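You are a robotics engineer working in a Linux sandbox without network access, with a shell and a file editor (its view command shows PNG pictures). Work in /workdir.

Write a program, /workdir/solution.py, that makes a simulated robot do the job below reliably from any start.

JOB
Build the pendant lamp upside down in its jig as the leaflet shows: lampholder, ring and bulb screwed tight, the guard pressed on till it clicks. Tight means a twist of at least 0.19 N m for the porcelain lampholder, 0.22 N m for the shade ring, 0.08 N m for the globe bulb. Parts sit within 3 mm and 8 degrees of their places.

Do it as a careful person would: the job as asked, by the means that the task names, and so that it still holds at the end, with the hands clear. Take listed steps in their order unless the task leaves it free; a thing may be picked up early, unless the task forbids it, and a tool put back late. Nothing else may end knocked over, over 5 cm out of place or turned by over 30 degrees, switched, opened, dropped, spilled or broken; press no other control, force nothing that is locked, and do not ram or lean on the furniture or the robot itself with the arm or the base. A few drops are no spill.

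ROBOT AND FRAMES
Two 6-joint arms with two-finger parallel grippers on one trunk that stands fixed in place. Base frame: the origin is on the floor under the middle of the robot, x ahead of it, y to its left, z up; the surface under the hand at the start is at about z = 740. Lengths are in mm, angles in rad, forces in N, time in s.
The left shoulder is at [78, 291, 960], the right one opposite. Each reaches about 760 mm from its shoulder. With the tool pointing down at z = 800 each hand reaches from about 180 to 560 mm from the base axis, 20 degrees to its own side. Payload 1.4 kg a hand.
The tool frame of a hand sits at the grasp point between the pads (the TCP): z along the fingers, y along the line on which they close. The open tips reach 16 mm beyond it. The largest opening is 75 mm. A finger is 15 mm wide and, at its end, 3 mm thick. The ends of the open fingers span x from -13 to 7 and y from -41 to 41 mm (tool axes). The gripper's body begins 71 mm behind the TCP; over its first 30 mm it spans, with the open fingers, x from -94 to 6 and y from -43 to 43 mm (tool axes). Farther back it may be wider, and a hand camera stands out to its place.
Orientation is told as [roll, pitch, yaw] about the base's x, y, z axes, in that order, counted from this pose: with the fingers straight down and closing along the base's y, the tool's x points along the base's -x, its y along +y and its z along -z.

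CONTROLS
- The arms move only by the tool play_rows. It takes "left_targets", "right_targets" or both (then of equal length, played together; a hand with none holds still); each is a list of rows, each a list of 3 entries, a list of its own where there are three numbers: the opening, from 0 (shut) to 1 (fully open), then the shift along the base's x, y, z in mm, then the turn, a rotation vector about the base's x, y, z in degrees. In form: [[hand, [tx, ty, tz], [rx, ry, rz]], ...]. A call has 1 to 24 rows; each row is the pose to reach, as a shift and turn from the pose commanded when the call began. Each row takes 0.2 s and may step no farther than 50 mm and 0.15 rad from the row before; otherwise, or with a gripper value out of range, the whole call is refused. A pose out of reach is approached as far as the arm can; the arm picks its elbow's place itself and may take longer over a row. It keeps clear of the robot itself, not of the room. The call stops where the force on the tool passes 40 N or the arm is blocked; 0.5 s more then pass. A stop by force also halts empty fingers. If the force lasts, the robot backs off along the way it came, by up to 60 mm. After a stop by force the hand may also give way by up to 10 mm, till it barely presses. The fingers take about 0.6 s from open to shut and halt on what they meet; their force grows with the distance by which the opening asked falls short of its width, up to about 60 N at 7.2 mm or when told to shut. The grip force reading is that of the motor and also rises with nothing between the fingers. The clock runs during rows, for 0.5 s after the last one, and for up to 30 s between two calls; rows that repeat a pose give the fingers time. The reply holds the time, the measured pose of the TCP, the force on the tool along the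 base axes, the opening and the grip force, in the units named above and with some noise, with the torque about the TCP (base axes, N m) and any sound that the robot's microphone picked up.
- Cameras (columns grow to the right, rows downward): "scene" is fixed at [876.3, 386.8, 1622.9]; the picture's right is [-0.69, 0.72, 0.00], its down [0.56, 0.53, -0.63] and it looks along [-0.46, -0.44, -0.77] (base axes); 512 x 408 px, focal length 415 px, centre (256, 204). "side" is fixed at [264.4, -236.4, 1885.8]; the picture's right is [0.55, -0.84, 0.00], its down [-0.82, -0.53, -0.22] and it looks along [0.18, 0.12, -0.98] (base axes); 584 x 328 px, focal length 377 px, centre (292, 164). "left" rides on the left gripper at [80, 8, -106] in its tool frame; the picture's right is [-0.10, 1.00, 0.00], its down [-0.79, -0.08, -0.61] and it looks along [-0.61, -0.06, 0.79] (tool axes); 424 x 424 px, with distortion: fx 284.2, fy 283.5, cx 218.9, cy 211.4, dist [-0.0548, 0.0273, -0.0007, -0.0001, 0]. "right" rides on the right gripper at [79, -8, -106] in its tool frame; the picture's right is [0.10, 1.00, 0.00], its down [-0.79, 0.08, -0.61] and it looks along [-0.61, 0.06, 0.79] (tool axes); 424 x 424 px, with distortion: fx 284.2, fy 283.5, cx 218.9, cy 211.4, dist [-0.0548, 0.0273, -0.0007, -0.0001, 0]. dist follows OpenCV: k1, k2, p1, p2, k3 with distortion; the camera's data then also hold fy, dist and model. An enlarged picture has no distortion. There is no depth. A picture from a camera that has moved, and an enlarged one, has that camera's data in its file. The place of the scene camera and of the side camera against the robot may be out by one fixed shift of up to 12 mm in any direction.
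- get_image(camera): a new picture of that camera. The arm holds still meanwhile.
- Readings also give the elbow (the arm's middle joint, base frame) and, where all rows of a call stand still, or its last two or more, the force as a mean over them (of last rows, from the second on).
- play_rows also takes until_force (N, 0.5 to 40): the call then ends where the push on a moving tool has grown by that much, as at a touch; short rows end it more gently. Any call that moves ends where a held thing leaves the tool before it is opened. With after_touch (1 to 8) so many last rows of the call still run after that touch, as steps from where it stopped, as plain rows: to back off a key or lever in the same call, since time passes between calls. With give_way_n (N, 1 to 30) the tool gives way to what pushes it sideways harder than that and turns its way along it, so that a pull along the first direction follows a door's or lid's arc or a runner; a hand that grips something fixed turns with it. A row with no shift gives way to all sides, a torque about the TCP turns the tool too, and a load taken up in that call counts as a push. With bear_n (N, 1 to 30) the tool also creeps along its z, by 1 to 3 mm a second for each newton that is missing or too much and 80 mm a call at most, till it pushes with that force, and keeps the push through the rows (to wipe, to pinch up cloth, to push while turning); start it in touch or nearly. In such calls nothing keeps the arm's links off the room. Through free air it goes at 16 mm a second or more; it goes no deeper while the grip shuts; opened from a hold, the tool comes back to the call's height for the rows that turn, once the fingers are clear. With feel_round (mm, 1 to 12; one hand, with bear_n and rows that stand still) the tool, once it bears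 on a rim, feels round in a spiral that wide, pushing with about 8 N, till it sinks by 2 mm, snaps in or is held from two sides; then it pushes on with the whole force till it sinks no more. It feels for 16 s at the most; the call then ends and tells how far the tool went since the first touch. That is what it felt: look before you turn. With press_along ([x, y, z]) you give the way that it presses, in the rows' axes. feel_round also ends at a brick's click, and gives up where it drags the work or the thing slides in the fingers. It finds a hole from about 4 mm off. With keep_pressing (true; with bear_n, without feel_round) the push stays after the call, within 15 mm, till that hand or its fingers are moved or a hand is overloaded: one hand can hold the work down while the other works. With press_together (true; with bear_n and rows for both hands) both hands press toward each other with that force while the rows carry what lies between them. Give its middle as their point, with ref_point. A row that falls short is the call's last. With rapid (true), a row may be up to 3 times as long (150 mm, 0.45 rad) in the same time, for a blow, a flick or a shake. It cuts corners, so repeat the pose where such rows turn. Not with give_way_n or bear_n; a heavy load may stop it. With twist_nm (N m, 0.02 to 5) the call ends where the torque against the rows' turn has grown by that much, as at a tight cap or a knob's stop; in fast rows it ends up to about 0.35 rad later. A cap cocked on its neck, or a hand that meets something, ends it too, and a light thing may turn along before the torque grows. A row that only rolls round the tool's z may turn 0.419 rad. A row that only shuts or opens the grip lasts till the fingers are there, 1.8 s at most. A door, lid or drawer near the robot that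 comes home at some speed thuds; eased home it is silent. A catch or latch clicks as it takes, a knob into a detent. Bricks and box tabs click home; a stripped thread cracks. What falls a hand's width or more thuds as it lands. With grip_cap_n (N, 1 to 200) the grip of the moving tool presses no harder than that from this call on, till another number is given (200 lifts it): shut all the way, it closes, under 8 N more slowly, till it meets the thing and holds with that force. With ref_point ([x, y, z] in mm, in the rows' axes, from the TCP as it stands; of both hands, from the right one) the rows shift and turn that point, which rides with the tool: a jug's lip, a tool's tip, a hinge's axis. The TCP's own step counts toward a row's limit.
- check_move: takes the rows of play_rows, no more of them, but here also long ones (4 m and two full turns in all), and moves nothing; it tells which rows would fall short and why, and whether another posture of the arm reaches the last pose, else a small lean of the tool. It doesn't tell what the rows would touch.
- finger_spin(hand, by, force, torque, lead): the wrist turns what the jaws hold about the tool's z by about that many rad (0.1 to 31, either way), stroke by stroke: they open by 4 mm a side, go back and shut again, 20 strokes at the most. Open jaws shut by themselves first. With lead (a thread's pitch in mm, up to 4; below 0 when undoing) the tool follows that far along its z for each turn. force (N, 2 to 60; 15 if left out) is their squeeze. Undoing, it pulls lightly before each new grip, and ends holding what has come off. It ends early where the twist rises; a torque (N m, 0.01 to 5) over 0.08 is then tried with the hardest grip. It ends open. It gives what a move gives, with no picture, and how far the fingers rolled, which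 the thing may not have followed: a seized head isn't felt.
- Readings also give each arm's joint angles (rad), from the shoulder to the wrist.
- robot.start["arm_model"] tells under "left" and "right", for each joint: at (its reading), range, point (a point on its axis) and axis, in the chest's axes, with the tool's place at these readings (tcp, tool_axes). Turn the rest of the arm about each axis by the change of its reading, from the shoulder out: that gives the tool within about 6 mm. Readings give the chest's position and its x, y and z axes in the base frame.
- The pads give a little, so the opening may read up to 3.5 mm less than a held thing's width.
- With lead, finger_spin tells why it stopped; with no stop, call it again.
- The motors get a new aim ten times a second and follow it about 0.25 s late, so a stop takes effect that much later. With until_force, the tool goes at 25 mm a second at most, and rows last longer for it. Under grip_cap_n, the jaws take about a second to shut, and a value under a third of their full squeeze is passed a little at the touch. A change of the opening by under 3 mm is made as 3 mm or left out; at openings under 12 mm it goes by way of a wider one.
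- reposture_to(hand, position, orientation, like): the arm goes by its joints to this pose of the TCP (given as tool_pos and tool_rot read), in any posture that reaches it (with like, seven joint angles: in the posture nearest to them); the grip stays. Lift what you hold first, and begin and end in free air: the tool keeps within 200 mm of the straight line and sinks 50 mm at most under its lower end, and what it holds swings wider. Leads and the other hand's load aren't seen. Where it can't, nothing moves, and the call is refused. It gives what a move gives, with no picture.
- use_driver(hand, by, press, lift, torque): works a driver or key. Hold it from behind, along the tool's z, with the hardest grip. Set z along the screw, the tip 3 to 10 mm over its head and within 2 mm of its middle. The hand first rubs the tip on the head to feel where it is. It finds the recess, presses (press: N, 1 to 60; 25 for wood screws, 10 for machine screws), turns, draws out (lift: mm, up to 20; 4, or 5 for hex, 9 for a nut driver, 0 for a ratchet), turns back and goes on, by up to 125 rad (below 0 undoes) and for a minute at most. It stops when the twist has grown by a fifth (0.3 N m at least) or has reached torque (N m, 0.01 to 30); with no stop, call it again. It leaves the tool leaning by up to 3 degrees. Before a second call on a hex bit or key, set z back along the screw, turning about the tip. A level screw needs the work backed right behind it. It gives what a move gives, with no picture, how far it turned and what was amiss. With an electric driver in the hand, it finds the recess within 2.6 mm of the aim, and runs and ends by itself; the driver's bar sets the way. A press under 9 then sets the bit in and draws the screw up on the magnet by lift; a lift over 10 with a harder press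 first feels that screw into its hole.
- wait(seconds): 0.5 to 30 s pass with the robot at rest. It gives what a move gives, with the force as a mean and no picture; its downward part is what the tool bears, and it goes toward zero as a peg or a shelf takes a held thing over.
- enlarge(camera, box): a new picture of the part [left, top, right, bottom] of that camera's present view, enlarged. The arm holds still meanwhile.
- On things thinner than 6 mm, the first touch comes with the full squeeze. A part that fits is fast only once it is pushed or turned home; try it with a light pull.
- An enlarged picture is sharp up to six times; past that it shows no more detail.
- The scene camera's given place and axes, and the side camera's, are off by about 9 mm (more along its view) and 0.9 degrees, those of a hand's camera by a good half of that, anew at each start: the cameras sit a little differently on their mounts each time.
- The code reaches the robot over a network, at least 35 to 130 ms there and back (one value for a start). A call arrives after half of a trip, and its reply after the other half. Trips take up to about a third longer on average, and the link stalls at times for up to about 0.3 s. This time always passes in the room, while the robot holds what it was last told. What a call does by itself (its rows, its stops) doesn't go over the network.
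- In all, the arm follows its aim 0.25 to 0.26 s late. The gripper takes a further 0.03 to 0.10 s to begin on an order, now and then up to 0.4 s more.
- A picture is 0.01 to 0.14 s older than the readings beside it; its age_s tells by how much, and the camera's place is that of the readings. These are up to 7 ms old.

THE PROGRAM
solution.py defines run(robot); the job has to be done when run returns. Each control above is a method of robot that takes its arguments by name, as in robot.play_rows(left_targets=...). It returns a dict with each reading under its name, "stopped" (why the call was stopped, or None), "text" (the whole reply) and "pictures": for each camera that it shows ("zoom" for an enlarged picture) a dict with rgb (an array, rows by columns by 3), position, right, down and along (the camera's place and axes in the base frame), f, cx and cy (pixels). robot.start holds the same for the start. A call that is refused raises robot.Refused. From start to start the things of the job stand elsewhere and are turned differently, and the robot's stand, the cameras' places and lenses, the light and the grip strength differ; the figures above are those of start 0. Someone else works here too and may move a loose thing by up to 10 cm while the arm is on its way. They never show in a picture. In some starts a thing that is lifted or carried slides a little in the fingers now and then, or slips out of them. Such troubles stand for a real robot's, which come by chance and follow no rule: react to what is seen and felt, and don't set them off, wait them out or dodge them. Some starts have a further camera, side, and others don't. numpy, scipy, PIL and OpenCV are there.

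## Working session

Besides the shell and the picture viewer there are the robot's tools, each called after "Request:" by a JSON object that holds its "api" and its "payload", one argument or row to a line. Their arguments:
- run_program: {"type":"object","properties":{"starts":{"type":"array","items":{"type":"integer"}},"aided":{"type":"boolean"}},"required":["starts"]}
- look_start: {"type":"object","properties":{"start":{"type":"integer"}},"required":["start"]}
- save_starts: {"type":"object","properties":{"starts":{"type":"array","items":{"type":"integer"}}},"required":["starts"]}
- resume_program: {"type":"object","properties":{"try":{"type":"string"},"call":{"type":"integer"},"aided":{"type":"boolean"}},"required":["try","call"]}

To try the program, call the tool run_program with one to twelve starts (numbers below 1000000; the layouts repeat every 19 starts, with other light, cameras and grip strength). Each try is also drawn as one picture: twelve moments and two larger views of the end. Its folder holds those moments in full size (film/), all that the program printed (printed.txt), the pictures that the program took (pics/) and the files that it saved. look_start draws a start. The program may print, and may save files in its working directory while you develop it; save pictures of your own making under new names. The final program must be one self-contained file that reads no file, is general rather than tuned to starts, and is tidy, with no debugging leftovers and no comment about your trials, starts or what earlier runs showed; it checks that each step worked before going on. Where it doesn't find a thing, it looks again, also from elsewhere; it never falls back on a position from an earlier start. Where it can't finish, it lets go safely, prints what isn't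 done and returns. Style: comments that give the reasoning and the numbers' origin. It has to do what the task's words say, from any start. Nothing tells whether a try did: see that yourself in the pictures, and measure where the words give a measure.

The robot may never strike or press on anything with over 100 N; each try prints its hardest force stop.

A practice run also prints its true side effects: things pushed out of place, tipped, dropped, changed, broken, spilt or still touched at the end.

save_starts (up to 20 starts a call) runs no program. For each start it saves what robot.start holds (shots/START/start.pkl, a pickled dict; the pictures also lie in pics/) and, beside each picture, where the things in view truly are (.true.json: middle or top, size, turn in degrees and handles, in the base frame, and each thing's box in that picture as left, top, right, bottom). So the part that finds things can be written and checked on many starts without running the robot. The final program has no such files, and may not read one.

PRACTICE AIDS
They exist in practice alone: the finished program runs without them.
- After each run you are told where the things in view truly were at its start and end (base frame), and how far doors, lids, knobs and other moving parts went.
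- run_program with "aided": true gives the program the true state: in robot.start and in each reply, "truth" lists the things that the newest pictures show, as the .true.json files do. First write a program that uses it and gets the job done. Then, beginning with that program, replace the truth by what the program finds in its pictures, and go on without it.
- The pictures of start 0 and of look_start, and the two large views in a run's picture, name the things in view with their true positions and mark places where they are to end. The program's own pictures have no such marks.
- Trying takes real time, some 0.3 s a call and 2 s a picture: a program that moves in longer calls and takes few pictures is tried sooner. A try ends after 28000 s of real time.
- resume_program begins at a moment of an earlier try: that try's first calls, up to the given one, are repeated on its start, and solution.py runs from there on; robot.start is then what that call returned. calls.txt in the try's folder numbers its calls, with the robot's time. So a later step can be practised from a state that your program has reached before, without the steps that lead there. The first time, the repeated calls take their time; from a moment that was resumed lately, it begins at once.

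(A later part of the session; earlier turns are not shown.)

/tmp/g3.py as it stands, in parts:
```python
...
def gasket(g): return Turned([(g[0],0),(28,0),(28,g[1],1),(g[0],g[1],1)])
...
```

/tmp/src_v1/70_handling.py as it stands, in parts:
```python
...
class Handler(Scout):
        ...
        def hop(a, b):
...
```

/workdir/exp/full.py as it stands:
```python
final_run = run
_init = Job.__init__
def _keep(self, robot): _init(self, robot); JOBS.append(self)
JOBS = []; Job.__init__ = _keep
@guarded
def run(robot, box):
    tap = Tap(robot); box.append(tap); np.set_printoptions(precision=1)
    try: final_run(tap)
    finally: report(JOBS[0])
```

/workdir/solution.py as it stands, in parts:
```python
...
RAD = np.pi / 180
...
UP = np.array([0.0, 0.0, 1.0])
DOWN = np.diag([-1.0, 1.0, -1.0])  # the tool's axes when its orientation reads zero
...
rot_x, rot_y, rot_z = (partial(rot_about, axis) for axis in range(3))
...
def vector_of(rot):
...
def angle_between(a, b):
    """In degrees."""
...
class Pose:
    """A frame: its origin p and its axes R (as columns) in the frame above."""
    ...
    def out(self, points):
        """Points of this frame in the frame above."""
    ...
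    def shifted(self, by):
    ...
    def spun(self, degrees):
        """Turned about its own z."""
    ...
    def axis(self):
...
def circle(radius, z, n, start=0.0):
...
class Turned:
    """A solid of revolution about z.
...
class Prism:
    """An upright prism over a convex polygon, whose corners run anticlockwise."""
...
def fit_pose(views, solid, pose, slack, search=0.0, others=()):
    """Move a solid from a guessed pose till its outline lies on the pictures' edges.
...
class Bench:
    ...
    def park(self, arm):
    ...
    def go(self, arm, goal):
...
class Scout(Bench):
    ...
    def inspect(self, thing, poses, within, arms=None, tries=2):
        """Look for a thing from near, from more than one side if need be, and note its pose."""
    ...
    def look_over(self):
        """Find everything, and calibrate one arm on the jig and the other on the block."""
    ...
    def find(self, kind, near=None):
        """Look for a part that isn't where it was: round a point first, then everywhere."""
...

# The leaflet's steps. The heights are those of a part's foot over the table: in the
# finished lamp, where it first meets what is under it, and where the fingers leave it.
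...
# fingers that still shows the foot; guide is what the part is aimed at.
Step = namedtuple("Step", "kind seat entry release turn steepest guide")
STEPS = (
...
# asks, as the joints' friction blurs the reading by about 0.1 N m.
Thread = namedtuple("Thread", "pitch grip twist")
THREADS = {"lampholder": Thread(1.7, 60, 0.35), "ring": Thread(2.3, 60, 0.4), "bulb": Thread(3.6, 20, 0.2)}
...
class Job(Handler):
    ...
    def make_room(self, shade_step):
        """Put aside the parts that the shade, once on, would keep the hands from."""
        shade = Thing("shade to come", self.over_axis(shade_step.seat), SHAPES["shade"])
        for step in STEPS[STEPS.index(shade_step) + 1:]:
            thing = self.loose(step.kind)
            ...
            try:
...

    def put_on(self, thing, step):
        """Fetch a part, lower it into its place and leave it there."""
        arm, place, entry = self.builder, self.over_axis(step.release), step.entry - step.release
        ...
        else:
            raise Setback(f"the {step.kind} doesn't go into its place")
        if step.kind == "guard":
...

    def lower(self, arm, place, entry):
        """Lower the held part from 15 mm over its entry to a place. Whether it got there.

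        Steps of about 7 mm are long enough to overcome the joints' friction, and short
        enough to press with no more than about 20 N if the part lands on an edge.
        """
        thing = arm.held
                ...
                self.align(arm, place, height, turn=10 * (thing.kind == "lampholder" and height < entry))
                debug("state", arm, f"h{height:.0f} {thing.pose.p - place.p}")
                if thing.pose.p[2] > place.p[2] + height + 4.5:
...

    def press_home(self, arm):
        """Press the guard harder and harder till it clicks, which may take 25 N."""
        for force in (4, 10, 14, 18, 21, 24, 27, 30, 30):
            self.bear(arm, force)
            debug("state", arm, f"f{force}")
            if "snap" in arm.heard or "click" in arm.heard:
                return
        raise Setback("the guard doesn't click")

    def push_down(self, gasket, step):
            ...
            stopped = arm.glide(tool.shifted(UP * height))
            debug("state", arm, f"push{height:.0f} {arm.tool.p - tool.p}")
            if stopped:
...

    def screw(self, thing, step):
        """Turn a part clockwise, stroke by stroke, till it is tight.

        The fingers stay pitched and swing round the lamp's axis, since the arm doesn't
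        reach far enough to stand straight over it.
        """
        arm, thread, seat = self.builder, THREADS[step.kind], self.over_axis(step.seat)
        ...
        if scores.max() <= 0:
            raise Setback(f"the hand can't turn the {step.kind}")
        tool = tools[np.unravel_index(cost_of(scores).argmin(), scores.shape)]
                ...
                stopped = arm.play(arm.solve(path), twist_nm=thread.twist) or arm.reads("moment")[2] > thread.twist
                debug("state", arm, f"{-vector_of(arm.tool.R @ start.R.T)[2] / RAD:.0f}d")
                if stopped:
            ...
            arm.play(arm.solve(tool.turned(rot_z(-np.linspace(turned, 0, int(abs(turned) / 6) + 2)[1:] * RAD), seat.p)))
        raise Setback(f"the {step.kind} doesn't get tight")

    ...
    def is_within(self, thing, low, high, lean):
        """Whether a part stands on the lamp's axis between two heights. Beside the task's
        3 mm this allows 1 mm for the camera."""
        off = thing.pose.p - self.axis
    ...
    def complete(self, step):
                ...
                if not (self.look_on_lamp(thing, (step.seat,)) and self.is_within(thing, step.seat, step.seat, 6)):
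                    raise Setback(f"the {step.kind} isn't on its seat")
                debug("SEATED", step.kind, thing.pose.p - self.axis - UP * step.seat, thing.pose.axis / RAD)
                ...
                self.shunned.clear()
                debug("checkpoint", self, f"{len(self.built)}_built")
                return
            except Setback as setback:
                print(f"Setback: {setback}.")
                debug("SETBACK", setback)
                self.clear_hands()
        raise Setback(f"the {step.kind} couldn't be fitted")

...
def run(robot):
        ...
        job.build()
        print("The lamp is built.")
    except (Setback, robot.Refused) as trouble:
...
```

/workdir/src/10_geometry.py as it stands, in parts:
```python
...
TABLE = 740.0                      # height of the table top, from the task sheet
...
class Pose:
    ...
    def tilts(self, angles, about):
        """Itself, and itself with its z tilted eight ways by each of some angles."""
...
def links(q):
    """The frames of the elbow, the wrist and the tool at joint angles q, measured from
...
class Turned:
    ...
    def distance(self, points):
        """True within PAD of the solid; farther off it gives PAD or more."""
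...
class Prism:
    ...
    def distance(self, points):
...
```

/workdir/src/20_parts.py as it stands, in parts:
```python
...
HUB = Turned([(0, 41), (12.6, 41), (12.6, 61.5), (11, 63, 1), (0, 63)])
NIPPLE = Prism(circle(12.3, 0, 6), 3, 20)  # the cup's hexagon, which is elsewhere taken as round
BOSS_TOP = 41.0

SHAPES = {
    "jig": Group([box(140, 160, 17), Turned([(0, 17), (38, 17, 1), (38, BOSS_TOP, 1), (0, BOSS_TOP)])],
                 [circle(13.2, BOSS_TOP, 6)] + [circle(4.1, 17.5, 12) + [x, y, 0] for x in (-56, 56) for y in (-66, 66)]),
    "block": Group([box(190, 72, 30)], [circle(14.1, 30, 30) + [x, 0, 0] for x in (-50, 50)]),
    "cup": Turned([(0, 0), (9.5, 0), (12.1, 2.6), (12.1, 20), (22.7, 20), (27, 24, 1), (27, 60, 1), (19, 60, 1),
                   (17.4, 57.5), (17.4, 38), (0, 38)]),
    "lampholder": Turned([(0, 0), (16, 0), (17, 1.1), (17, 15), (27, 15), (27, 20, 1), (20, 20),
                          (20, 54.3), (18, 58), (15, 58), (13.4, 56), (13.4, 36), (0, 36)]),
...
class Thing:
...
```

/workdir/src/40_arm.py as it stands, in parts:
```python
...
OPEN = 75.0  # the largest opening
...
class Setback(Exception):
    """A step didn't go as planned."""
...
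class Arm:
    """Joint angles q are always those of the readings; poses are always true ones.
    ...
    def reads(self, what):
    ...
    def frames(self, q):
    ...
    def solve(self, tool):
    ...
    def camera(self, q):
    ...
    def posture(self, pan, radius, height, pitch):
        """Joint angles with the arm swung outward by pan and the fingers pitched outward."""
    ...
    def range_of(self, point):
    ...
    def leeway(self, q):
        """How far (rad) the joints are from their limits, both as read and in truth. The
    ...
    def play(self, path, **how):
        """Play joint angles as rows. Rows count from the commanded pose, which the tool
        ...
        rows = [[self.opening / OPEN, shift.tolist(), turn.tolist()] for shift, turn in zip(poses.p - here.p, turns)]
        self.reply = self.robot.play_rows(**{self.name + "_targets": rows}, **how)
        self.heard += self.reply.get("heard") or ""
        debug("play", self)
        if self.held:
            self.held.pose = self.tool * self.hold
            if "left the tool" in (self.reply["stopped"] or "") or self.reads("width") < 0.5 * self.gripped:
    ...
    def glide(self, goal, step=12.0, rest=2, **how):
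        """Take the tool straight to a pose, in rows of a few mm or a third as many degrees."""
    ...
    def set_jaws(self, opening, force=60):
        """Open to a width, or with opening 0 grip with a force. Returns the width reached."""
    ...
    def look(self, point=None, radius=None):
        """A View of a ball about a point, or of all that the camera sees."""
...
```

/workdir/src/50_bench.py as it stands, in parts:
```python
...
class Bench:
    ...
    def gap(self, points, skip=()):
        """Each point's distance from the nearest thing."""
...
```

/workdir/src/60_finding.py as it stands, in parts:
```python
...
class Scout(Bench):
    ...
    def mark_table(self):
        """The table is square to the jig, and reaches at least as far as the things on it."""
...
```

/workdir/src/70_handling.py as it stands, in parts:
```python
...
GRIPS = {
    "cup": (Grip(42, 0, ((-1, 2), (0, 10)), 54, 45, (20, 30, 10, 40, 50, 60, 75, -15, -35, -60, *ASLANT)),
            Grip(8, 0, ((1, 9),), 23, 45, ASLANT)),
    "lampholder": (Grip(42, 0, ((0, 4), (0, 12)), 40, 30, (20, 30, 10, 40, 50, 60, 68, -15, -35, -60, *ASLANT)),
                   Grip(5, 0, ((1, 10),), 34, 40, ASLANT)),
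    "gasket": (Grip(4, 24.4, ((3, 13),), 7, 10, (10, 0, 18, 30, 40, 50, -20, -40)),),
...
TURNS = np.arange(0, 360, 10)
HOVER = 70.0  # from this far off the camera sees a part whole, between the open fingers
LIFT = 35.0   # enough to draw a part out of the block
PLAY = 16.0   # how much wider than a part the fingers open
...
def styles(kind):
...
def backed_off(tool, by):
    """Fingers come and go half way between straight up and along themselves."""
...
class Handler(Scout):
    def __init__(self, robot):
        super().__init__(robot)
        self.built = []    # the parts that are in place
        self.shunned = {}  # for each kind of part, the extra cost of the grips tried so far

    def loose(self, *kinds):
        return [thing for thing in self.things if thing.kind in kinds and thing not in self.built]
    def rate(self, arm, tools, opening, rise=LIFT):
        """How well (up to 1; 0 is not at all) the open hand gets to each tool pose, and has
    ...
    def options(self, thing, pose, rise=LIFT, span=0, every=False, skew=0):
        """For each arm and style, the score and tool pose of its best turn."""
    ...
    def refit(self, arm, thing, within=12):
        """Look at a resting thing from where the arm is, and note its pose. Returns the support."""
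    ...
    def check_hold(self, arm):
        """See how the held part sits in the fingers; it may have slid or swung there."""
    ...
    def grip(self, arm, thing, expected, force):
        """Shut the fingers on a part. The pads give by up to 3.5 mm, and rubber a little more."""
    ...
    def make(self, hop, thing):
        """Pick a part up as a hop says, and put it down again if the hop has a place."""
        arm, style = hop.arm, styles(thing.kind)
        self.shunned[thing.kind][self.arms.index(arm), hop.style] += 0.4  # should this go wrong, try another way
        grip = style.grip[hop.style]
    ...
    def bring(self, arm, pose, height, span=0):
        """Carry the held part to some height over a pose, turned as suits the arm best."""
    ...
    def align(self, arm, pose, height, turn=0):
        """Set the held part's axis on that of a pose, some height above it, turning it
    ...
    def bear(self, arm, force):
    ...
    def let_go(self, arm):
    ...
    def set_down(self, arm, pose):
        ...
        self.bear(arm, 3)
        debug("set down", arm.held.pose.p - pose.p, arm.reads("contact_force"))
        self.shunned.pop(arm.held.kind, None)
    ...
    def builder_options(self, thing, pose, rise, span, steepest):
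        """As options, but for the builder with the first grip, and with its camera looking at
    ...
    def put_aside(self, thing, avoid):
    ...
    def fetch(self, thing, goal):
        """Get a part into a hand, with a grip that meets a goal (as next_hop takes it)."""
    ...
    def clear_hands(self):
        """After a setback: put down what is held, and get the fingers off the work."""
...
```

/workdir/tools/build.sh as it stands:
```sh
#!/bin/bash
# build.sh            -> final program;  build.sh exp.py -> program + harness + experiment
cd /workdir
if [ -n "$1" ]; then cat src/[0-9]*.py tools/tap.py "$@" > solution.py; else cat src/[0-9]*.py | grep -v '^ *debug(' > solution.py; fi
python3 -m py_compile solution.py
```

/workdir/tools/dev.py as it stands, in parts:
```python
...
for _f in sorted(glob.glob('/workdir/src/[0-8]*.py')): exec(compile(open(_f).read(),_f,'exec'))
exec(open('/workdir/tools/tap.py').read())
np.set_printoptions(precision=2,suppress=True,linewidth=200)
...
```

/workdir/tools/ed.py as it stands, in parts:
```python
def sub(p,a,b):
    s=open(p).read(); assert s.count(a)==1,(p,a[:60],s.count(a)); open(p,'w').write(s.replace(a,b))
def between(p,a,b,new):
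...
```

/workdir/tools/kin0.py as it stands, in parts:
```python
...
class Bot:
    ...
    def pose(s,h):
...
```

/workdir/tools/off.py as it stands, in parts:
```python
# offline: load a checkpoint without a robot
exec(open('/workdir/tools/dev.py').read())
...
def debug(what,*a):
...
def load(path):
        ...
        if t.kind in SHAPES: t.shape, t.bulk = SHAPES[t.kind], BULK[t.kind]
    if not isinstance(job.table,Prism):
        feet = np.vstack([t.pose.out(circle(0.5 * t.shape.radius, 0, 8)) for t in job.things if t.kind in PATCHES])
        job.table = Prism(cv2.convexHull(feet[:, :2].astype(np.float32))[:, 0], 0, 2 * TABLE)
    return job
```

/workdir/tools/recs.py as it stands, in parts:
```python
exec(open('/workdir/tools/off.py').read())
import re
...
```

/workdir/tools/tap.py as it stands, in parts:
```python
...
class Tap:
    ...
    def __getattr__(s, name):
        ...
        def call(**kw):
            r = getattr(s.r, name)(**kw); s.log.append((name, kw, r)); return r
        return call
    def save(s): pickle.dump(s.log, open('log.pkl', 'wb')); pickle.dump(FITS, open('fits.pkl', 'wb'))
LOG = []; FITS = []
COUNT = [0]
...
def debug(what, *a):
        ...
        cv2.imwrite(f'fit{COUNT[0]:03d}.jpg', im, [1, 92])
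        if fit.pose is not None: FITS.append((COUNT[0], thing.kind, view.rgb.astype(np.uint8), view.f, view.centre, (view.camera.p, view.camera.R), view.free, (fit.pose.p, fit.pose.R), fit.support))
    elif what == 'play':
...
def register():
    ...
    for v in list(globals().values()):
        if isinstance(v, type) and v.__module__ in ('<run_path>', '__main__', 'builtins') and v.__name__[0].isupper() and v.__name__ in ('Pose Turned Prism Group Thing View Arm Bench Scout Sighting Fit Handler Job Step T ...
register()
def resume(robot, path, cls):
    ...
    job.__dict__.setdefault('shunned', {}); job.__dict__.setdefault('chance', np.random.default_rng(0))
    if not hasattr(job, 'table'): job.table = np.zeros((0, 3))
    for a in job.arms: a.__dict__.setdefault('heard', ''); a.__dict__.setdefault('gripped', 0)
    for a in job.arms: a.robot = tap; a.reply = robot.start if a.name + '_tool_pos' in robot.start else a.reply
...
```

```bash
cd /workdir && cat > src/80_job.py <<'EOF'

# ---------------------------------------------------------------------------
# The job
# ---------------------------------------------------------------------------

# The leaflet's steps. The heights are those of a part's foot over the table: in the
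# finished lamp, where it first meets what is under it, and where the fingers leave it.
# It is turned by up to turn degrees on its way down. steepest is the largest pitch of the
# fingers that still shows the foot; guide is what the part is aimed at.
Step = namedtuple("Step", "kind seat entry release turn steepest guide")
STEPS = (
    Step("cup", 22, 42, 22, 70, 60, "jig"),
    Step("lampholder", 66, 82, 73, 20, 60, "cup"),
    Step("gasket", 87, 124, 124, 0, 30, "lampholder"),
    Step("shade", 95.5, 124, 95.5, 0, 30, "lampholder"),
    Step("gasket", 98, 124, 124, 0, 30, "lampholder"),
    Step("ring", 105.5, 124, 114, 0, 30, "lampholder"),
    Step("bulb", 100, 124, 108, 30, 55, "lampholder"),
    Step("guard", 162.5, 170.5, 166, 0, 50, "shade"),
)

# Pitch (mm), grip (N) and the twist to stop at (N m). That is nearly twice what the task
# asks, as the joints' friction blurs the reading by about 0.1 N m.
Thread = namedtuple("Thread", "pitch grip twist")
THREADS = {"lampholder": Thread(1.7, 60, 0.35), "ring": Thread(2.3, 60, 0.4), "bulb": Thread(3.6, 20, 0.2)}

# After a part has landed on an edge: where to aim next (mm off the axis), or for the cup,
# whose hexagon is the closer fit, by how many degrees to turn it further.
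AIMS = np.vstack([np.zeros((2, 3)), circle(2.5, 0, 5)[[0, 2, 4, 1, 3]]])
TWISTS = (0, 0, 4, -4, 7, -7, 0)


class Job(Handler):
    def __init__(self, robot):
        super().__init__(robot)
        self.axis = None  # the point on the table under the lamp

    def over_axis(self, height):
        return Pose(self.axis + UP * height)

    def sight(self, kind):
        """How far off its known place the jig or a fitted part shows from where the builder is
        now. Aiming by that takes out what is left of the arm's errors in this posture."""
        guide = next(thing for thing in self.built + [self.jig] if thing.kind == kind)
        known, top = guide.pose, UP * guide.shape.height
        self.refit(self.builder, guide, 6)
        shift, guide.pose = guide.pose.out(top) - known.out(top), known
        debug("sight", kind, shift)
        return shift

    def make_room(self, step):
        """Put aside the parts that the shade, once on, would keep the hands from."""
        shade = Thing("shade to come", self.over_axis(step.seat), SHAPES["shade"])
        for thing in self.loose("gasket", "ring", "bulb", "guard"):
            now = self.options(thing, thing.pose)[0].max()
            self.things.append(shade)
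            then = self.options(thing, thing.pose)[0].max()
            self.things.remove(shade)
            if then < 0.5 * now:
                self.put_aside(thing, [self.axis])

    def hexagon_turn(self, view, cup):
        """By how many degrees the held cup has to go clockwise to match the jig's socket."""
        fits = [fit_pose(view, NIPPLE, cup.pose.spun(a), [0.7, 0.7, 0.3, 0.3, 0.3, 8], [(CUP_BODY, cup.pose)])
                for a in range(0, 60, 10)]
        x, y, _ = max(fits, key=lambda fit: fit.support).pose.R[:, 0] @ self.jig.pose.R
        debug("hexagon", [(round(fit.support, 2), round(np.degrees(np.arctan2(*(fit.pose.R[:, 0] @ self.jig.pose.R)[1::-1])) % 60)) for fit in fits])
        return np.degrees(np.arctan2(y, x)) % 60

    def put_on(self, thing, step):
        """Fetch a part, lower it into its place and leave it there."""
        arm, place, entry = self.builder, self.over_axis(step.release), step.entry - step.release
        approach = place.shifted(2 * UP), entry + LIFT, step.turn
        self.fetch(thing, self.builder_options(thing, *approach, step.steepest)[0])
        for aim, twist in zip(AIMS, TWISTS):
            self.bring(arm, *approach)
            view, turn = self.check_hold(arm), 0
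            if step.kind == "cup":
                aim, turn = 0, self.hexagon_turn(view, thing) + twist
            self.align(arm, place, entry + 24, turn)
            aimed = place.shifted(self.sight(step.guide) + aim)
            self.align(arm, aimed, entry + 15)
            self.check_hold(arm)
            if self.lower(arm, aimed, entry):
                break
            arm.glide(arm.tool.shifted(UP * (place.p[2] + entry + LIFT - thing.pose.p[2])), step=8)
            self.check_hold(arm)
        else:
            raise Setback(f"the {step.kind} doesn't go into its place")
        if step.kind == "guard":
            self.press_home(arm)
        self.let_go(arm)

    def lower(self, arm, place, entry):
        """Lower the held part from 15 mm over its entry to a place. Whether it got there.

        Steps of about 7 mm are long enough to overcome the joints' friction, and short
        enough to press with no more than about 20 N if the part lands on an edge.
        """
        thing = arm.held
        for height in np.linspace(entry + 15, 0, round((entry + 15) / 7) + 1)[1:]:
            # Turning keeps a close-fitting spigot from sticking.
            self.align(arm, place, height, turn=10 * (thing.kind in ("lampholder", "bulb") and height < entry))
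            debug("state", arm, f"h{height:.0f} {thing.pose.p - place.p}")
            if thing.pose.p[2] > place.p[2] + height + 4.5:
                break
        with suppress(Unseen):  # in its place much of it may be hidden
            self.check_hold(arm)
        debug("lowered", thing.pose.p - place.p, thing.pose.axis / RAD)
        return thing.pose.p[2] < place.p[2] + 4.5 and angle_between(thing.pose.axis, UP) < 8

    def has_clicked(self):
        return "snap" in self.builder.heard or "click" in self.builder.heard

    def press_home(self, arm):
        """Press the guard harder and harder till it clicks, which may take 25 N."""
        for force in (4, 10, 14, 18, 21, 24, 27, 30, 30):
            self.bear(arm, force)
            debug("state", arm, f"f{force}")
            if self.has_clicked():
                return
        raise Setback("the guard doesn't click")

    def push_down(self, gasket, step, force):
        """Push a gasket that clings to the barrel toward its seat, with up to some force.

        The two fingertips pass 3 mm clear of the barrel. A cocked gasket wedges, so they are
        set to meet its high side first, by their turn if possible, else by a shift.
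        """
        arm, opening, seat = self.builder, 46, self.over_axis(step.seat)
        high = -gasket.pose.axis * [1, 1, 0] / max(norm(gasket.pose.axis[:2]), 0.15)
        pitches = np.array([18, 12, 24, 6, 30, 38]) * RAD
        tools = seat.spun(TURNS)[:, None] * Pose(UP * gasket.shape.height, rot_y(-pitches) @ DOWN) * Pose([-6, 0, -16])
        scores = self.rate(arm, tools.shifted(UP * 5), opening, HOVER) * (1 + 3 * np.abs(tools.R[..., 1] @ high))
        if not scores.any():
            raise Setback("the hand can't get at the gasket")
        tool = tools[np.unravel_index(scores.argmax(), scores.shape)]
        across = np.cross(UP, tool.R[:, 1])
        tool = tool.shifted(8 * across * (across @ high))
        top = gasket.pose.out(gasket.shape.skin)[:, 2].max() - seat.p[2] - gasket.shape.height
        arm.opening = opening
        self.go(arm, arm.solve(tool.shifted(UP * (step.entry - step.seat + 26))))
        tool = tool.shifted(self.sight(step.guide))
        # Each step that is held up adds about 7 N. The last goes 2 mm past the seat.
        for height in np.linspace(top + 8, -2, round(top / 5) + 3):
            stopped = arm.glide(tool.shifted(UP * height))
            debug("state", arm, f"push{height:.0f} {arm.tool.p - tool.p}")
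            if stopped or arm.reads("contact_force")[2] > force:
                break
        arm.glide(tool.shifted(UP * HOVER), step=8)

    def screw(self, thing, step):
        """Turn a part clockwise, stroke by stroke, till it is tight.

        The fingers stay pitched and swing round the lamp's axis, since the arm doesn't
        reach far enough to stand straight over it.
        """
        arm, thread, seat = self.builder, THREADS[step.kind], self.over_axis(step.seat)
        standing, thing.pose = thing.pose, seat
        for span in (120, 90, 60, 30):
            scores, tools = self.builder_options(thing, seat, 8, span, step.steepest)
            if scores.max() > 0.25:
                break
        if not scores.any():
            raise Setback(f"the hand can't turn the {step.kind}")
        tool = tools[np.unravel_index(scores.argmax(), scores.shape)]
        arm.opening = OPEN  # a part that isn't screwed in yet may lean
        self.go(arm, arm.solve(backed_off(tool, HOVER)))
        for height in (30, 18, 8):
            arm.glide(backed_off(tool, height), step=8)
        debug("screw", step.kind, span, scores.max(), angle_between(tool.axis, -UP))
        total, was_stopped = 0, False
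        while total < 6 * 360:  # the longest thread takes three turns
            arm.glide(tool, step=8)
            self.grip(arm, thing, GRIPS[step.kind][0].width, thread.grip)
            start, stopped = arm.tool, False
            # The stop comes 0.3 s late, so the rows are slow.
            for angles in np.array_split(np.full(round(span / 2.5), 2.5), np.ceil(span / 60)):
                angles = np.cumsum(angles)
                path = arm.tool.turned(rot_z(-angles * RAD), seat.p).shifted(np.outer(angles / 360, -UP * thread.pitch))
                stopped = arm.play(arm.solve(path), twist_nm=thread.twist) or arm.reads("moment")[2] > thread.twist
                debug("state", arm, f"{-vector_of(arm.tool.R @ start.R.T)[2] / RAD:.0f}d")
                if stopped:
                    break
            turned = -vector_of(arm.tool.R @ start.R.T)[2] / RAD
            total += max(turned, 20)
            # One stop may be a knock or friction. It is tight if, taken afresh, it stops at once.
            if stopped and was_stopped and turned < 20:
                return self.let_go(arm)
            was_stopped = stopped
            arm.set_jaws(arm.reads("width") + PLAY + 2)
            arm.play(arm.solve(tool.turned(rot_z(-np.linspace(turned, 0, int(abs(turned) / 6) + 2)[1:] * RAD), seat.p)))
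        raise Setback(f"the {step.kind} doesn't get tight")

    def look_on_lamp(self, thing, step):
        """Whether a part shows on the lamp's axis, straight or cocked; notes its pose."""
        heights = np.linspace(step.seat, step.entry, round((step.entry - step.seat) / 8) + 1)
        poses = [self.over_axis(height) for height in heights]
        cocked = [tilt for pose in poses for tilt in pose.tilts((8, 18), pose.p)]
        if norm(self.builder.tool.p - poses[0].p) < 200:
            view = self.builder.look(poses[0].out(UP * thing.shape.height / 2), thing.size + 20)
            fit = self.fit(view, thing, cocked, 6, lean=5, depth=4)
            if fit:
                thing.pose = fit.pose
                return True
        return self.inspect(thing, cocked, 10, [self.builder], tries=3, lean=5)

    def is_within(self, thing, low, high, lean):
        """Whether a part stands on the lamp's axis between two heights. Beside the task's
        3 mm this allows 1 mm for the camera."""
        off = thing.pose.p - self.axis
        return norm(off[:2]) < 4 + lean / 4 and low - 4 < off[2] < high + 4 and angle_between(thing.pose.axis, UP) < lean

    def is_seated(self, thing, step):
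        """A gasket has to lie flatter than the task asks, since the next part comes on it."""
        if step.kind == "gasket":
            return self.is_within(thing, step.seat, step.seat - 2, 4)
        return self.is_within(thing, step.seat, step.seat, 6)

    def is_on(self, thing, step):
        """Whether a part has got so far that it needn't be picked up again."""
        if step.kind == "guard":
            return self.has_clicked()
        if step.kind == "gasket":
            return self.is_within(thing, step.seat, step.entry - 3, 35)
        if step.kind in THREADS:
            return self.is_within(thing, step.seat, step.release, 14)
        return self.is_seated(thing, step)

    def confirm(self, thing, step, test):
        seen = self.look_on_lamp(thing, step)
        debug("on lamp", step.kind, bool(seen), thing.pose.p - self.axis - UP * step.seat, thing.pose.axis / RAD)
        if not (seen and test(thing, step)):
            raise Setback(f"the {step.kind} doesn't sit on the lamp as it should")

    def relocate(self, step):
        """Find the part again that was last in work."""
        thing, self.in_work = self.in_work, None
        near = thing.middle
        if thing.kind != step.kind or norm((near - self.axis)[:2]) > 40 or not self.look_on_lamp(thing, step):
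            self.things.remove(thing)
            self.find(thing.kind, near)

    def attempt(self, step):
        if self.in_work:
            self.relocate(step)
        if step.kind == "shade":
            self.make_room(step)
        thing = min(self.loose(step.kind) or [self.find(step.kind, self.axis)], key=lambda t: norm(t.middle - self.axis))
        self.in_work = thing
        if not self.is_on(thing, step):
            self.put_on(thing, step)
            debug("checkpoint", self, f"{len(self.built)}_on")
            self.confirm(thing, step, self.is_on)
        if step.kind in THREADS:
            self.screw(thing, step)
            self.confirm(thing, step, self.is_on)
        for force in (6, 9, 12, 16, 20, 25) * (step.kind == "gasket"):
            if not self.is_seated(thing, step):
                self.push_down(thing, step, force)
                self.confirm(thing, step, self.is_on)
        if not self.is_seated(thing, step):
            raise Setback(f"the {step.kind} isn't on its seat")
        debug("SEATED", step.kind, thing.pose.p - self.axis - UP * step.seat, thing.pose.axis / RAD)
        thing.pose, self.in_work = self.over_axis(step.seat), None
        self.built.append(thing)

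    def complete(self, step):
        """Try a step till it is done, unless the same goes wrong again and again."""
        setbacks, self.builder.heard, self.shunned = [], "", {}
        while len(setbacks) < 12 and all(setbacks.count(setback) < 5 for setback in setbacks):
            try:
                return self.attempt(step)
            except Setback as setback:
                print(f"Setback: {setback}.")
                debug("SETBACK", setback)
                setbacks.append(str(setback))
                self.clear_hands()
        raise Setback(f"the {step.kind} couldn't be fitted")

    def build(self):
        if self.axis is None:
            self.look_over()
            self.axis = self.jig.pose.p
        for step in STEPS[len(self.built):]:
            debug("checkpoint", self, f"{len(self.built)}_built")
            self.complete(step)

    def withdraw(self):
        with suppress(Setback):
            self.clear_hands()
        for arm in self.arms:
            with suppress(Setback):
                self.park(arm)


def run(robot):
    job = Job(robot)
    try:
        job.build()
        print("The lamp is built.")
    except Setback as setback:
        print(f"Giving up: {setback}. Not done:", ", ".join(step.kind for step in STEPS[len(job.built):]))
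    job.withdraw()
EOF
python3 - <<'EOF'
exec(open('/workdir/tools/ed.py').read())
p='/workdir/src/20_parts.py'
sub(p,'''NIPPLE = Prism(circle(12.3, 0, 6), 3, 20)  # the cup's hexagon, which is elsewhere taken as round
''','''CUP_PROFILE = [(22.7, 20), (27, 24, 1), (27, 60, 1), (19, 60, 1), (17.4, 57.5), (17.4, 38), (0, 38)]
CUP_BODY = Turned([(0, 20)] + CUP_PROFILE)
NIPPLE = Prism(circle(12.3, 0, 6), 3, 20)  # the cup's hexagon, which is elsewhere taken as round
''')
sub(p,'''    "cup": Turned([(0, 0), (9.5, 0), (12.1, 2.6), (12.1, 20), (22.7, 20), (27, 24, 1), (27, 60, 1), (19, 60, 1),
                   (17.4, 57.5), (17.4, 38), (0, 38)]),
''','''    "cup": Turned([(0, 0), (9.5, 0), (12.1, 2.6), (12.1, 20)] + CUP_PROFILE),
''')
p='/workdir/src/40_arm.py'
sub(p,'''        self.reply = self.robot.play_rows(**{self.name + "_targets": rows}, **how)
''','''        try:
            self.reply = self.robot.play_rows(**{self.name + "_targets": rows}, **how)
        except self.robot.Refused as refusal:
            raise Setback(f"a move was refused ({refusal})") from refusal
''')
p='/workdir/src/70_handling.py'
sub(p,'''        self.built = []    # the parts that are in place
        self.shunned = {}  # for each kind of part, the extra cost of the grips tried so far
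''','''        self.built = []      # the parts that are in place
        self.in_work = None  # the part that has to be found again after a setback
        self.shunned = {}    # for each kind of part, the extra cost of the grips tried so far
''')
sub(p,'''        arm, style = hop.arm, styles(thing.kind)
''','''        arm, style, self.in_work = hop.arm, styles(thing.kind), thing
''')
p='/workdir/src/80_job.py'
sub(p,'''        standing, thing.pose = thing.pose, seat
''','')
p='/workdir/tools/tap.py'
sub(p,"'Pose Turned Prism Group Thing View Arm Bench Scout Sighting Fit Handler Job Step Thread Grasp Grip Style Patch'","'Pose Turned Prism Group Thing View Arm Bench Scout Sighting Fit Handler Job Step Thread Grasp Grip Styles Hop Patch Setback Unseen'")
sub(p,"s.log.append((name, kw, r)); return r","s.log.append((name, kw, {k: v for k, v in r.items() if k != 'pictures'})); return r")
sub(p,"    if not hasattr(job, 'table'): job.table = np.zeros((0, 3))\n","    job.__dict__.setdefault('in_work', None); job.mark_table()\n")
sub(p,"        if fit.pose is not None: FITS.append(","        if fit.pose is not None and (fit.support < 0.85 or KEEP_FITS): FITS.append(")
sub(p,"LOG = []; FITS = []","LOG = []; FITS = []; KEEP_FITS = False")
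p='/workdir/tools/off.py'
between(p,"    if not isinstance(job.table,Prism):","    return job","    job.__dict__.setdefault('in_work', None); job.mark_table()\n")
EOF
tools/build.sh && python3 -m pyflakes solution.py 2>&1 | head; wc solution.py; ls runs/032_start2/*.pkl
```

```text
python3.13: No module named pyflakes
 1789 11484 90365 solution.py
runs/032_start2/fits.pkl
runs/032_start2/log.pkl
runs/032_start2/state_0_built.pkl
```

```bash
cd /workdir && cat > tools/mc.py <<'EOF'
# kinematic dry run of the whole job from a saved survey: mc.py STATE seed [shove]
exec(open('/workdir/tools/off.py').read())
import traceback
STAT={}
def fake_play(self,path,**how):
    path=np.array(path); allq=np.vstack([self._q,path]); T=links(allq)[2]
    st=norm(np.diff(T.p,axis=0),axis=1).max(); tr=norm(np.diff(T.R,axis=0),axis=(1,2)).max()/2**.5
    if st>50 or tr>0.15 or len(path)>24: print('ROW LIMIT',st,tr,len(path)); traceback.print_stack(limit=4)
    lee=self.leeway(path).min()
    if lee<-0.01: print('LEEWAY',round(lee,3),[f.name for f in traceback.extract_stack(limit=5)][:-1])
    STAT['rows']=STAT.get('rows',0)+len(path); STAT['calls']=STAT.get('calls',0)+1
    if self.held: STAT['high']=max(STAT.get('high',0),(self.frames(path)[2]*self.hold).p[:,2].max()-TABLE)
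    self._q=path[-1]
    if self.opening: self._w=self.opening
    if self.held: self.held.pose=self.tool*self.hold
    if 'bear_n' in how: self.heard+='snap'*(self.held.kind=='guard' and how['bear_n']>3)
    return 'twist' if 'twist_nm' in how else None
Arm.play=fake_play
_q=Arm.q
Arm.q=property(lambda s:s._q if hasattr(s,'_q') else _q.fget(s))
_reads=Arm.reads
Arm.reads=lambda s,w: np.array(s._w) if w=='width' and hasattr(s,'_w') else _reads(s,w)
class Dry(Job):
    def refit(s,arm,thing,within=12):
        if thing in s.shove and within==12:
            s.shove.remove(thing)
            for _ in range(200):
                d=rot_z(s.rng.uniform(0,7))[:,0]*s.rng.uniform(40,100); new=thing.pose.shifted(d)
                if s.gap(new.out(thing.bulk.skin),[thing]).min()>0 and s.table.distance(new.p+UP*20)<40 and min(a.range_of(new.p) for a in s.arms)<max(640,min(a.range_of(thing.middle) for a in s.arms)): break
            else: return 1
            if thing.kind=='bulb' and thing.pose.axis[2]>0.9: return 1
            s.truth=new; return 0
        return 1
    def check_hold(s,arm): pass
    def hexagon_turn(s,v,c): return s.rng.uniform(0,60)
    def grip(s,arm,thing,expected,force):
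        arm.set_jaws(0,force); arm._w=expected-2; return arm._w
    def bear(s,arm,force):
        if force==3: arm.glide(arm.tool.shifted(-4*UP))
        super().bear(arm,force)
    def look_on_lamp(s,thing,step):
        if norm((thing.middle-s.axis)[:2])>40: return False
        if step.kind=='gasket' and thing.pose.p[2]>TABLE+120: thing.pose=s.over_axis(112).tilts([12],s.axis+UP*112)[s.rng.integers(9)]
        else: thing.pose=s.over_axis(step.seat)
        return True
    def relocate(s,step): s.old=s.in_work; super().relocate(step)
    def find(s,kind,near):
        t=Thing(kind,s.truth or s.old.pose); s.truth=None; s.things.append(t); return t
def dry(path,seed=0,shove=0):
    job=load(path); job.__class__=Dry; job.rng=np.random.default_rng(seed); job.chance=np.random.default_rng(seed); job.truth=None
    for a in job.arms: q=a.q; w=a.reads('width'); a._q=q; a._w=w
    parts=job.loose(*GRIPS); job.shove=[parts[i] for i in job.rng.permutation(len(parts))[:shove]]
    STAT.clear(); t=time.time(); hops=[]
    make=Dry.make
    def mk(s,hop,thing): hops.append(thing.kind[:2]+hop.arm.name[0].upper()); return Job.make(s,hop,thing)
    Dry.make=mk
    import io,contextlib; buf=io.StringIO(); res='ok'
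    with contextlib.redirect_stdout(buf):
        try: job.build(); job.withdraw()
        except Setback as e: res='FAIL '+str(e)
        except Exception: res='EXC '+traceback.format_exc()[-900:]
    msgs=[l for l in buf.getvalue().split('\n') if l and "isn't where it was" not in l]
    print(path.split('/')[-2],seed,res,f'{time.time()-t:.0f}s',' '.join(hops),{k:int(v) for k,v in STAT.items()},*{m:0 for m in msgs},sep=' | ',flush=True)
    return job
STATES={}
for p in sorted(glob.glob('/workdir/runs/03[23]_start*/state_0_built.pkl')): STATES[int(p.split('start')[1].split('/')[0])%19]=p
if __name__=='__main__':
    for l in eval(sys.argv[1]):
        for seed in eval(sys.argv[2]): dry(STATES[l],seed,int(sys.argv[3]))
EOF
nproc; timeout 550 python3 tools/mc.py "[0,1]" "[0]" 0
```

```text
2
032_start0 | 0 | FAIL the cup couldn't be fitted | 1s | cuR cuR cuR cuR cuR | {'rows': 42, 'calls': 5} | Setback: the right arm was held up on its way.
032_start1 | 0 | FAIL the cup couldn't be fitted | 2s | cuR cuR cuR cuR cuR | {'rows': 48, 'calls': 5} | Setback: the right arm was held up on its way.
```

```bash
cd /workdir && python3 - <<'EOF'
exec(open('/workdir/tools/ed.py').read())
sub('tools/mc.py','''_q=Arm.q
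Arm.q=property(lambda s:s._q if hasattr(s,'_q') else _q.fget(s))
''','''_p=Arm.pose_as_read
Arm.pose_as_read=lambda s:links(s._q)[2] if hasattr(s,'_q') else _p(s)
''')
EOF
(timeout 550 python3 tools/mc.py "range(0,19,2)" "[0]" 0 > /tmp/mc0.txt 2>&1 &) ; timeout 550 python3 tools/mc.py "range(1,19,2)" "[0]" 0 > /tmp/mc1.txt 2>&1; sleep 5; cat /tmp/mc0.txt /tmp/mc1.txt | cut -c1-420
```

```text
032_start0 | 0 | FAIL the lampholder couldn't be fitted | 3s | cuR laR | {'rows': 8718, 'calls': 983, 'high': 119} | Setback: the lampholder doesn't get tight.
032_start2 | 0 | FAIL the lampholder couldn't be fitted | 9s | cuR cuR laR | {'rows': 8831, 'calls': 997, 'high': 162} | Setback: the lampholder doesn't get tight.
032_start4 | 0 | FAIL the lampholder couldn't be fitted | 3s | cuR laR | {'rows': 8659, 'calls': 958, 'high': 119} | Setback: the lampholder doesn't get tight.
032_start6 | 0 | FAIL the lampholder couldn't be fitted | 2s | cuR laR | {'rows': 8627, 'calls': 957, 'high': 131} | Setback: the lampholder doesn't get tight.
033_start8 | 0 | FAIL the lampholder couldn't be fitted | 3s | cuR laR | {'rows': 8730, 'calls': 983, 'high': 119} | Setback: the lampholder doesn't get tight.
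033_start10 | 0 | FAIL the lampholder couldn't be fitted | 3s | cuR laR | {'rows': 8675, 'calls': 959, 'high': 118} | Setback: the lampholder doesn't get tight.
033_start12 | 0 | FAIL the lampholder couldn't be fitted | 2s | cuR laR | {'rows': 8709, 'calls': 983, 'high': 119} | Setback: the lampholder doesn't get tight.
033_start14 | 0 | FAIL the lampholder couldn't be fitted | 3s | cuR laR | {'rows': 8643, 'calls': 957, 'high': 125} | Setback: the lampholder doesn't get tight.
032_start1 | 0 | FAIL the lampholder couldn't be fitted | 3s | cuR laR | {'rows': 8697, 'calls': 960, 'high': 119} | Setback: the lampholder doesn't get tight.
032_start3 | 0 | FAIL the lampholder couldn't be fitted | 3s | cuR laR | {'rows': 8725, 'calls': 983, 'high': 128} | Setback: the lampholder doesn't get tight.
032_start5 | 0 | FAIL the lampholder couldn't be fitted | 2s | cuR laR | {'rows': 8702, 'calls': 982, 'high': 137} | Setback: the lampholder doesn't get tight.
032_start7 | 0 | FAIL the lampholder couldn't be fitted | 2s | cuR laR | {'rows': 8683, 'calls': 982, 'high': 133} | Setback: the lampholder doesn't get tight.
033_start9 | 0 | FAIL the lampholder couldn't be fitted | 4s | cuR laR | {'rows': 8675, 'calls': 957, 'high': 119} | Setback: the lampholder doesn't get tight.
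033_start11 | 0 | FAIL the lampholder couldn't be fitted | 2s | cuR laR | {'rows': 8693, 'calls': 982, 'high': 119} | Setback: the lampholder doesn't get tight.
033_start13 | 0 | FAIL the lampholder couldn't be fitted | 3s | cuR laR | {'rows': 8687, 'calls': 982, 'high': 152} | Setback: the lampholder doesn't get tight.
033_start15 | 0 | FAIL the lampholder couldn't be fitted | 4s | cuR laR | {'rows': 8681, 'calls': 958, 'high': 118} | Setback: the lampholder doesn't get tight.
033_start17 | 0 | FAIL the lampholder couldn't be fitted | 2s | cuL laL | {'rows': 8493, 'calls': 958, 'high': 119} | Setback: the lampholder doesn't get tight.
```

```bash
cd /workdir && python3 - <<'EOF'
exec(open('/workdir/tools/ed.py').read())
sub('tools/mc.py','''    self._q=path[-1]
''','''    self._q=path[-1]
    if 'twist_nm' in how:
        STAT['tw']=STAT.get('tw',0)+1
        if STAT['tw']<3: return None
        self._q=path[0]
        if STAT['tw']==4: STAT['tw']=0
''')
EOF
cat > tools/mc2.sh <<'EOF'
#!/bin/bash
cd /workdir; export OMP_NUM_THREADS=1 OPENBLAS_NUM_THREADS=1
timeout 560 python3 tools/mc.py "range(0,19,2)" "$1" $2 > /tmp/mc0.txt 2>&1 &
timeout 560 python3 tools/mc.py "range(1,19,2)" "$1" $2 > /tmp/mc1.txt 2>&1; wait
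EOF
chmod +x tools/mc2.sh; tools/mc2.sh "[0]" 0; cat /tmp/mc0.txt /tmp/mc1.txt | cut -c1-420
```

```text
032_start0 | 0 | ok | 53s | cuR laR gaR shL shR gaR riR buR buR guR | {'rows': 1807, 'calls': 224, 'high': 248, 'tw': 0} | Setback: the hand can't get at the gasket.
032_start2 | 0 | ok | 41s | cuR cuR laR gaR buR shR gaR riR buR buR guR | {'rows': 1758, 'calls': 230, 'high': 219, 'tw': 0} | Setback: the hand can't get at the gasket.
032_start4 | 0 | ok | 30s | cuR laR gaR buR gaR shR gaR riR buR guR | {'rows': 1683, 'calls': 218, 'high': 253, 'tw': 0} | Setback: the hand can't get at the gasket.
032_start6 | 0 | ok | 39s | cuR laR gaR buR shL shR gaR riR buR buR guR | {'rows': 1805, 'calls': 234, 'high': 232, 'tw': 0} | Setback: the hand can't get at the gasket.
033_start8 | 0 | ok | 31s | cuR laR gaR shR gaR riR buR buR guR | {'rows': 1572, 'calls': 202, 'high': 236, 'tw': 0} | Setback: the hand can't get at the gasket.
033_start10 | 0 | ok | 28s | cuR laR gaR buR shR gaR riR buR guR | {'rows': 1587, 'calls': 205, 'high': 251, 'tw': 0} | Setback: the hand can't get at the gasket.
033_start12 | 0 | ok | 30s | cuR laR gaR buR shL shR gaR riR buL buR guR | {'rows': 1885, 'calls': 238, 'high': 248, 'tw': 0} | Setback: the hand can't get at the gasket.
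033_start14 | 0 | ok | 39s | cuR laR gaR buR shR gaR riR riR buR buR guR | {'rows': 1733, 'calls': 228, 'high': 254, 'tw': 0} | Setback: the hand can't get at the gasket.
033_start16 | 0 | ok | 29s | cuR laL laR gaR shR shR gaR riR buR guR | {'rows': 1660, 'calls': 217, 'high': 216, 'tw': 0} | Setback: the hand can't get at the gasket.
033_start18 | 0 | ok | 23s | cuR laR gaR shR gaR riR buL buR guR | {'rows': 1573, 'calls': 204, 'high': 247, 'tw': 0} | Setback: the hand can't get at the gasket.
032_start1 | 0 | ok | 28s | cuR laR gaR buR shR gaR riR buR guR | {'rows': 1628, 'calls': 207, 'high': 229, 'tw': 0} | Setback: the hand can't get at the gasket.
032_start3 | 0 | ok | 33s | cuR laR gaR shL shR gaR riR buR buR guR | {'rows': 1779, 'calls': 223, 'high': 291, 'tw': 0} | Setback: the hand can't get at the gasket.
032_start5 | 0 | ok | 100s | cuR laR gaR shR gaR riR riR buR buR guR | {'rows': 1722, 'calls': 218, 'high': 268, 'tw': 0} | Setback: the hand can't get at the gasket.
032_start7 | 0 | ok | 32s | cuR laR gaR buR shR gaR riR buR buR guR | {'rows': 1659, 'calls': 218, 'high': 246, 'tw': 0} | Setback: the hand can't get at the gasket.
033_start9 | 0 | ok | 30s | cuR laR gaR gaR shR gaR riR buR buR guR | {'rows': 1631, 'calls': 213, 'high': 246, 'tw': 0} | Setback: the hand can't get at the gasket.
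033_start11 | 0 | ok | 21s | cuR laR gaR buR shR gaR riR buR guR | {'rows': 1563, 'calls': 203, 'high': 264, 'tw': 0} | Setback: the hand can't get at the gasket.
033_start13 | 0 | ok | 28s | cuR laR gaR buR shR gaR riR riR buR guR | {'rows': 1625, 'calls': 215, 'high': 221, 'tw': 0} | Setback: the hand can't get at the gasket.
033_start15 | 0 | ok | 27s | cuR laR gaR gaR shR gaR riR buR buR guR | {'rows': 1666, 'calls': 216, 'high': 265, 'tw': 0} | Setback: the hand can't get at the gasket.
033_start17 | 0 | ok | 29s | cuL laL gaL shL gaL riR riL buL buL guL | {'rows': 1706, 'calls': 219, 'high': 262, 'tw': 0} | Setback: the hand can't get at the gasket.
```

```bash
cd /workdir && python3 - <<'EOF'
exec(open('/workdir/tools/ed.py').read())
p='src/80_job.py'
sub(p,'''        top = gasket.pose.out(gasket.shape.skin)[:, 2].max() - seat.p[2] - gasket.shape.height
        arm.opening = opening
''','''        arm.opening = opening
''')
sub(p,'''        pitches = np.array([18, 12, 24, 6, 30, 38]) * RAD
''','''        top = gasket.pose.out(gasket.shape.skin)[:, 2].max() - seat.p[2] - gasket.shape.height
        gasket.pose, pitches = seat, np.array([18, 12, 24, 6, 30, 38]) * RAD
''')
EOF
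tools/mc2.sh "[1]" 3; cat /tmp/mc0.txt /tmp/mc1.txt | cut -c1-420
```

```text
032_start0 | 1 | ok | 29s | cuR laR gaR shL shL shR gaR riR riR buL buR guR guR | {'rows': 1919, 'calls': 246, 'high': 218, 'tw': 0}
032_start2 | 1 | ok | 37s | cuR cuR laR gaR buR shR shR gaR riR riR buR guR guR | {'rows': 1800, 'calls': 241, 'high': 219, 'tw': 0}
032_start4 | 1 | ok | 32s | cuR laR gaR buR gaR shR gaR shR gaR riR riR buR guR guR | {'rows': 1908, 'calls': 254, 'high': 270, 'tw': 0}
032_start6 | 1 | ok | 33s | cuR laR gaR buR shL shL shR gaR riR riR buR guR guR | {'rows': 1803, 'calls': 242, 'high': 235, 'tw': 0}
033_start8 | 1 | ok | 31s | cuR laR gaR shR shR gaR riR riR buR buR guR guR | {'rows': 1702, 'calls': 224, 'high': 237, 'tw': 0}
033_start10 | 1 | ok | 38s | cuR laR gaR buR shR shR gaR riR riR buL buR guR guR | {'rows': 1884, 'calls': 246, 'high': 215, 'tw': 0}
033_start12 | 1 | ok | 39s | cuR laR gaR buR shL buR shR gaR riR riR buL buR guR guR | {'rows': 2005, 'calls': 263, 'high': 223, 'tw': 0}
033_start14 | 1 | ok | 39s | cuR laR gaR buR shR shR gaR riR riR riR buR guR guR | {'rows': 1753, 'calls': 239, 'high': 237, 'tw': 0}
033_start16 | 1 | ok | 41s | cuR laL laR gaR shR shR gaR riR riR buR guR guR | {'rows': 1714, 'calls': 228, 'high': 266, 'tw': 0}
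033_start18 | 1 | ok | 26s | cuR laR gaR shR shR gaR riR riR buL buR guR guR | {'rows': 1702, 'calls': 228, 'high': 247, 'tw': 0}
032_start1 | 1 | ok | 34s | cuR laR gaR buR shR buR shR gaR riR riR buR buR guR guR | {'rows': 1905, 'calls': 254, 'high': 223, 'tw': 0}
032_start3 | 1 | ok | 62s | cuR laR gaR shL shR gaR riR riR buR buR guR guR | {'rows': 1833, 'calls': 233, 'high': 244, 'tw': 0}
032_start5 | 1 | ok | 76s | cuR laR gaR shR shR shR gaR riR riR buR buR guR guR | {'rows': 1889, 'calls': 243, 'high': 303, 'tw': 0}
032_start7 | 1 | ok | 36s | cuR laR gaR buR shR shR gaR riR riR buR guR guR | {'rows': 1648, 'calls': 226, 'high': 233, 'tw': 0}
033_start9 | 1 | ok | 27s | cuR laR gaR gaR shR shR gaR riR riR buR buR guR guR | {'rows': 1749, 'calls': 236, 'high': 230, 'tw': 0}
033_start11 | 1 | ok | 29s | cuR laR gaR buR shR shR gaR riR riR buR guR guR | {'rows': 1670, 'calls': 226, 'high': 226, 'tw': 0}
033_start13 | 1 | ok | 31s | cuR laR gaR buR shR shR gaR riR riR riR buR guR guR | {'rows': 1803, 'calls': 241, 'high': 216, 'tw': 0}
033_start15 | 1 | ok | 32s | cuR laR gaR gaR shR shR gaR riR riR buR buR guR guR | {'rows': 1779, 'calls': 239, 'high': 265, 'tw': 0}
033_start17 | 1 | ok | 29s | cuL laL gaL shL shL gaL riR riR riL buL buL guL guL | {'rows': 1824, 'calls': 242, 'high': 262, 'tw': 0}
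```

```bash
cd /workdir && tools/build.sh exp/full.py
```

```text
(no output)
```

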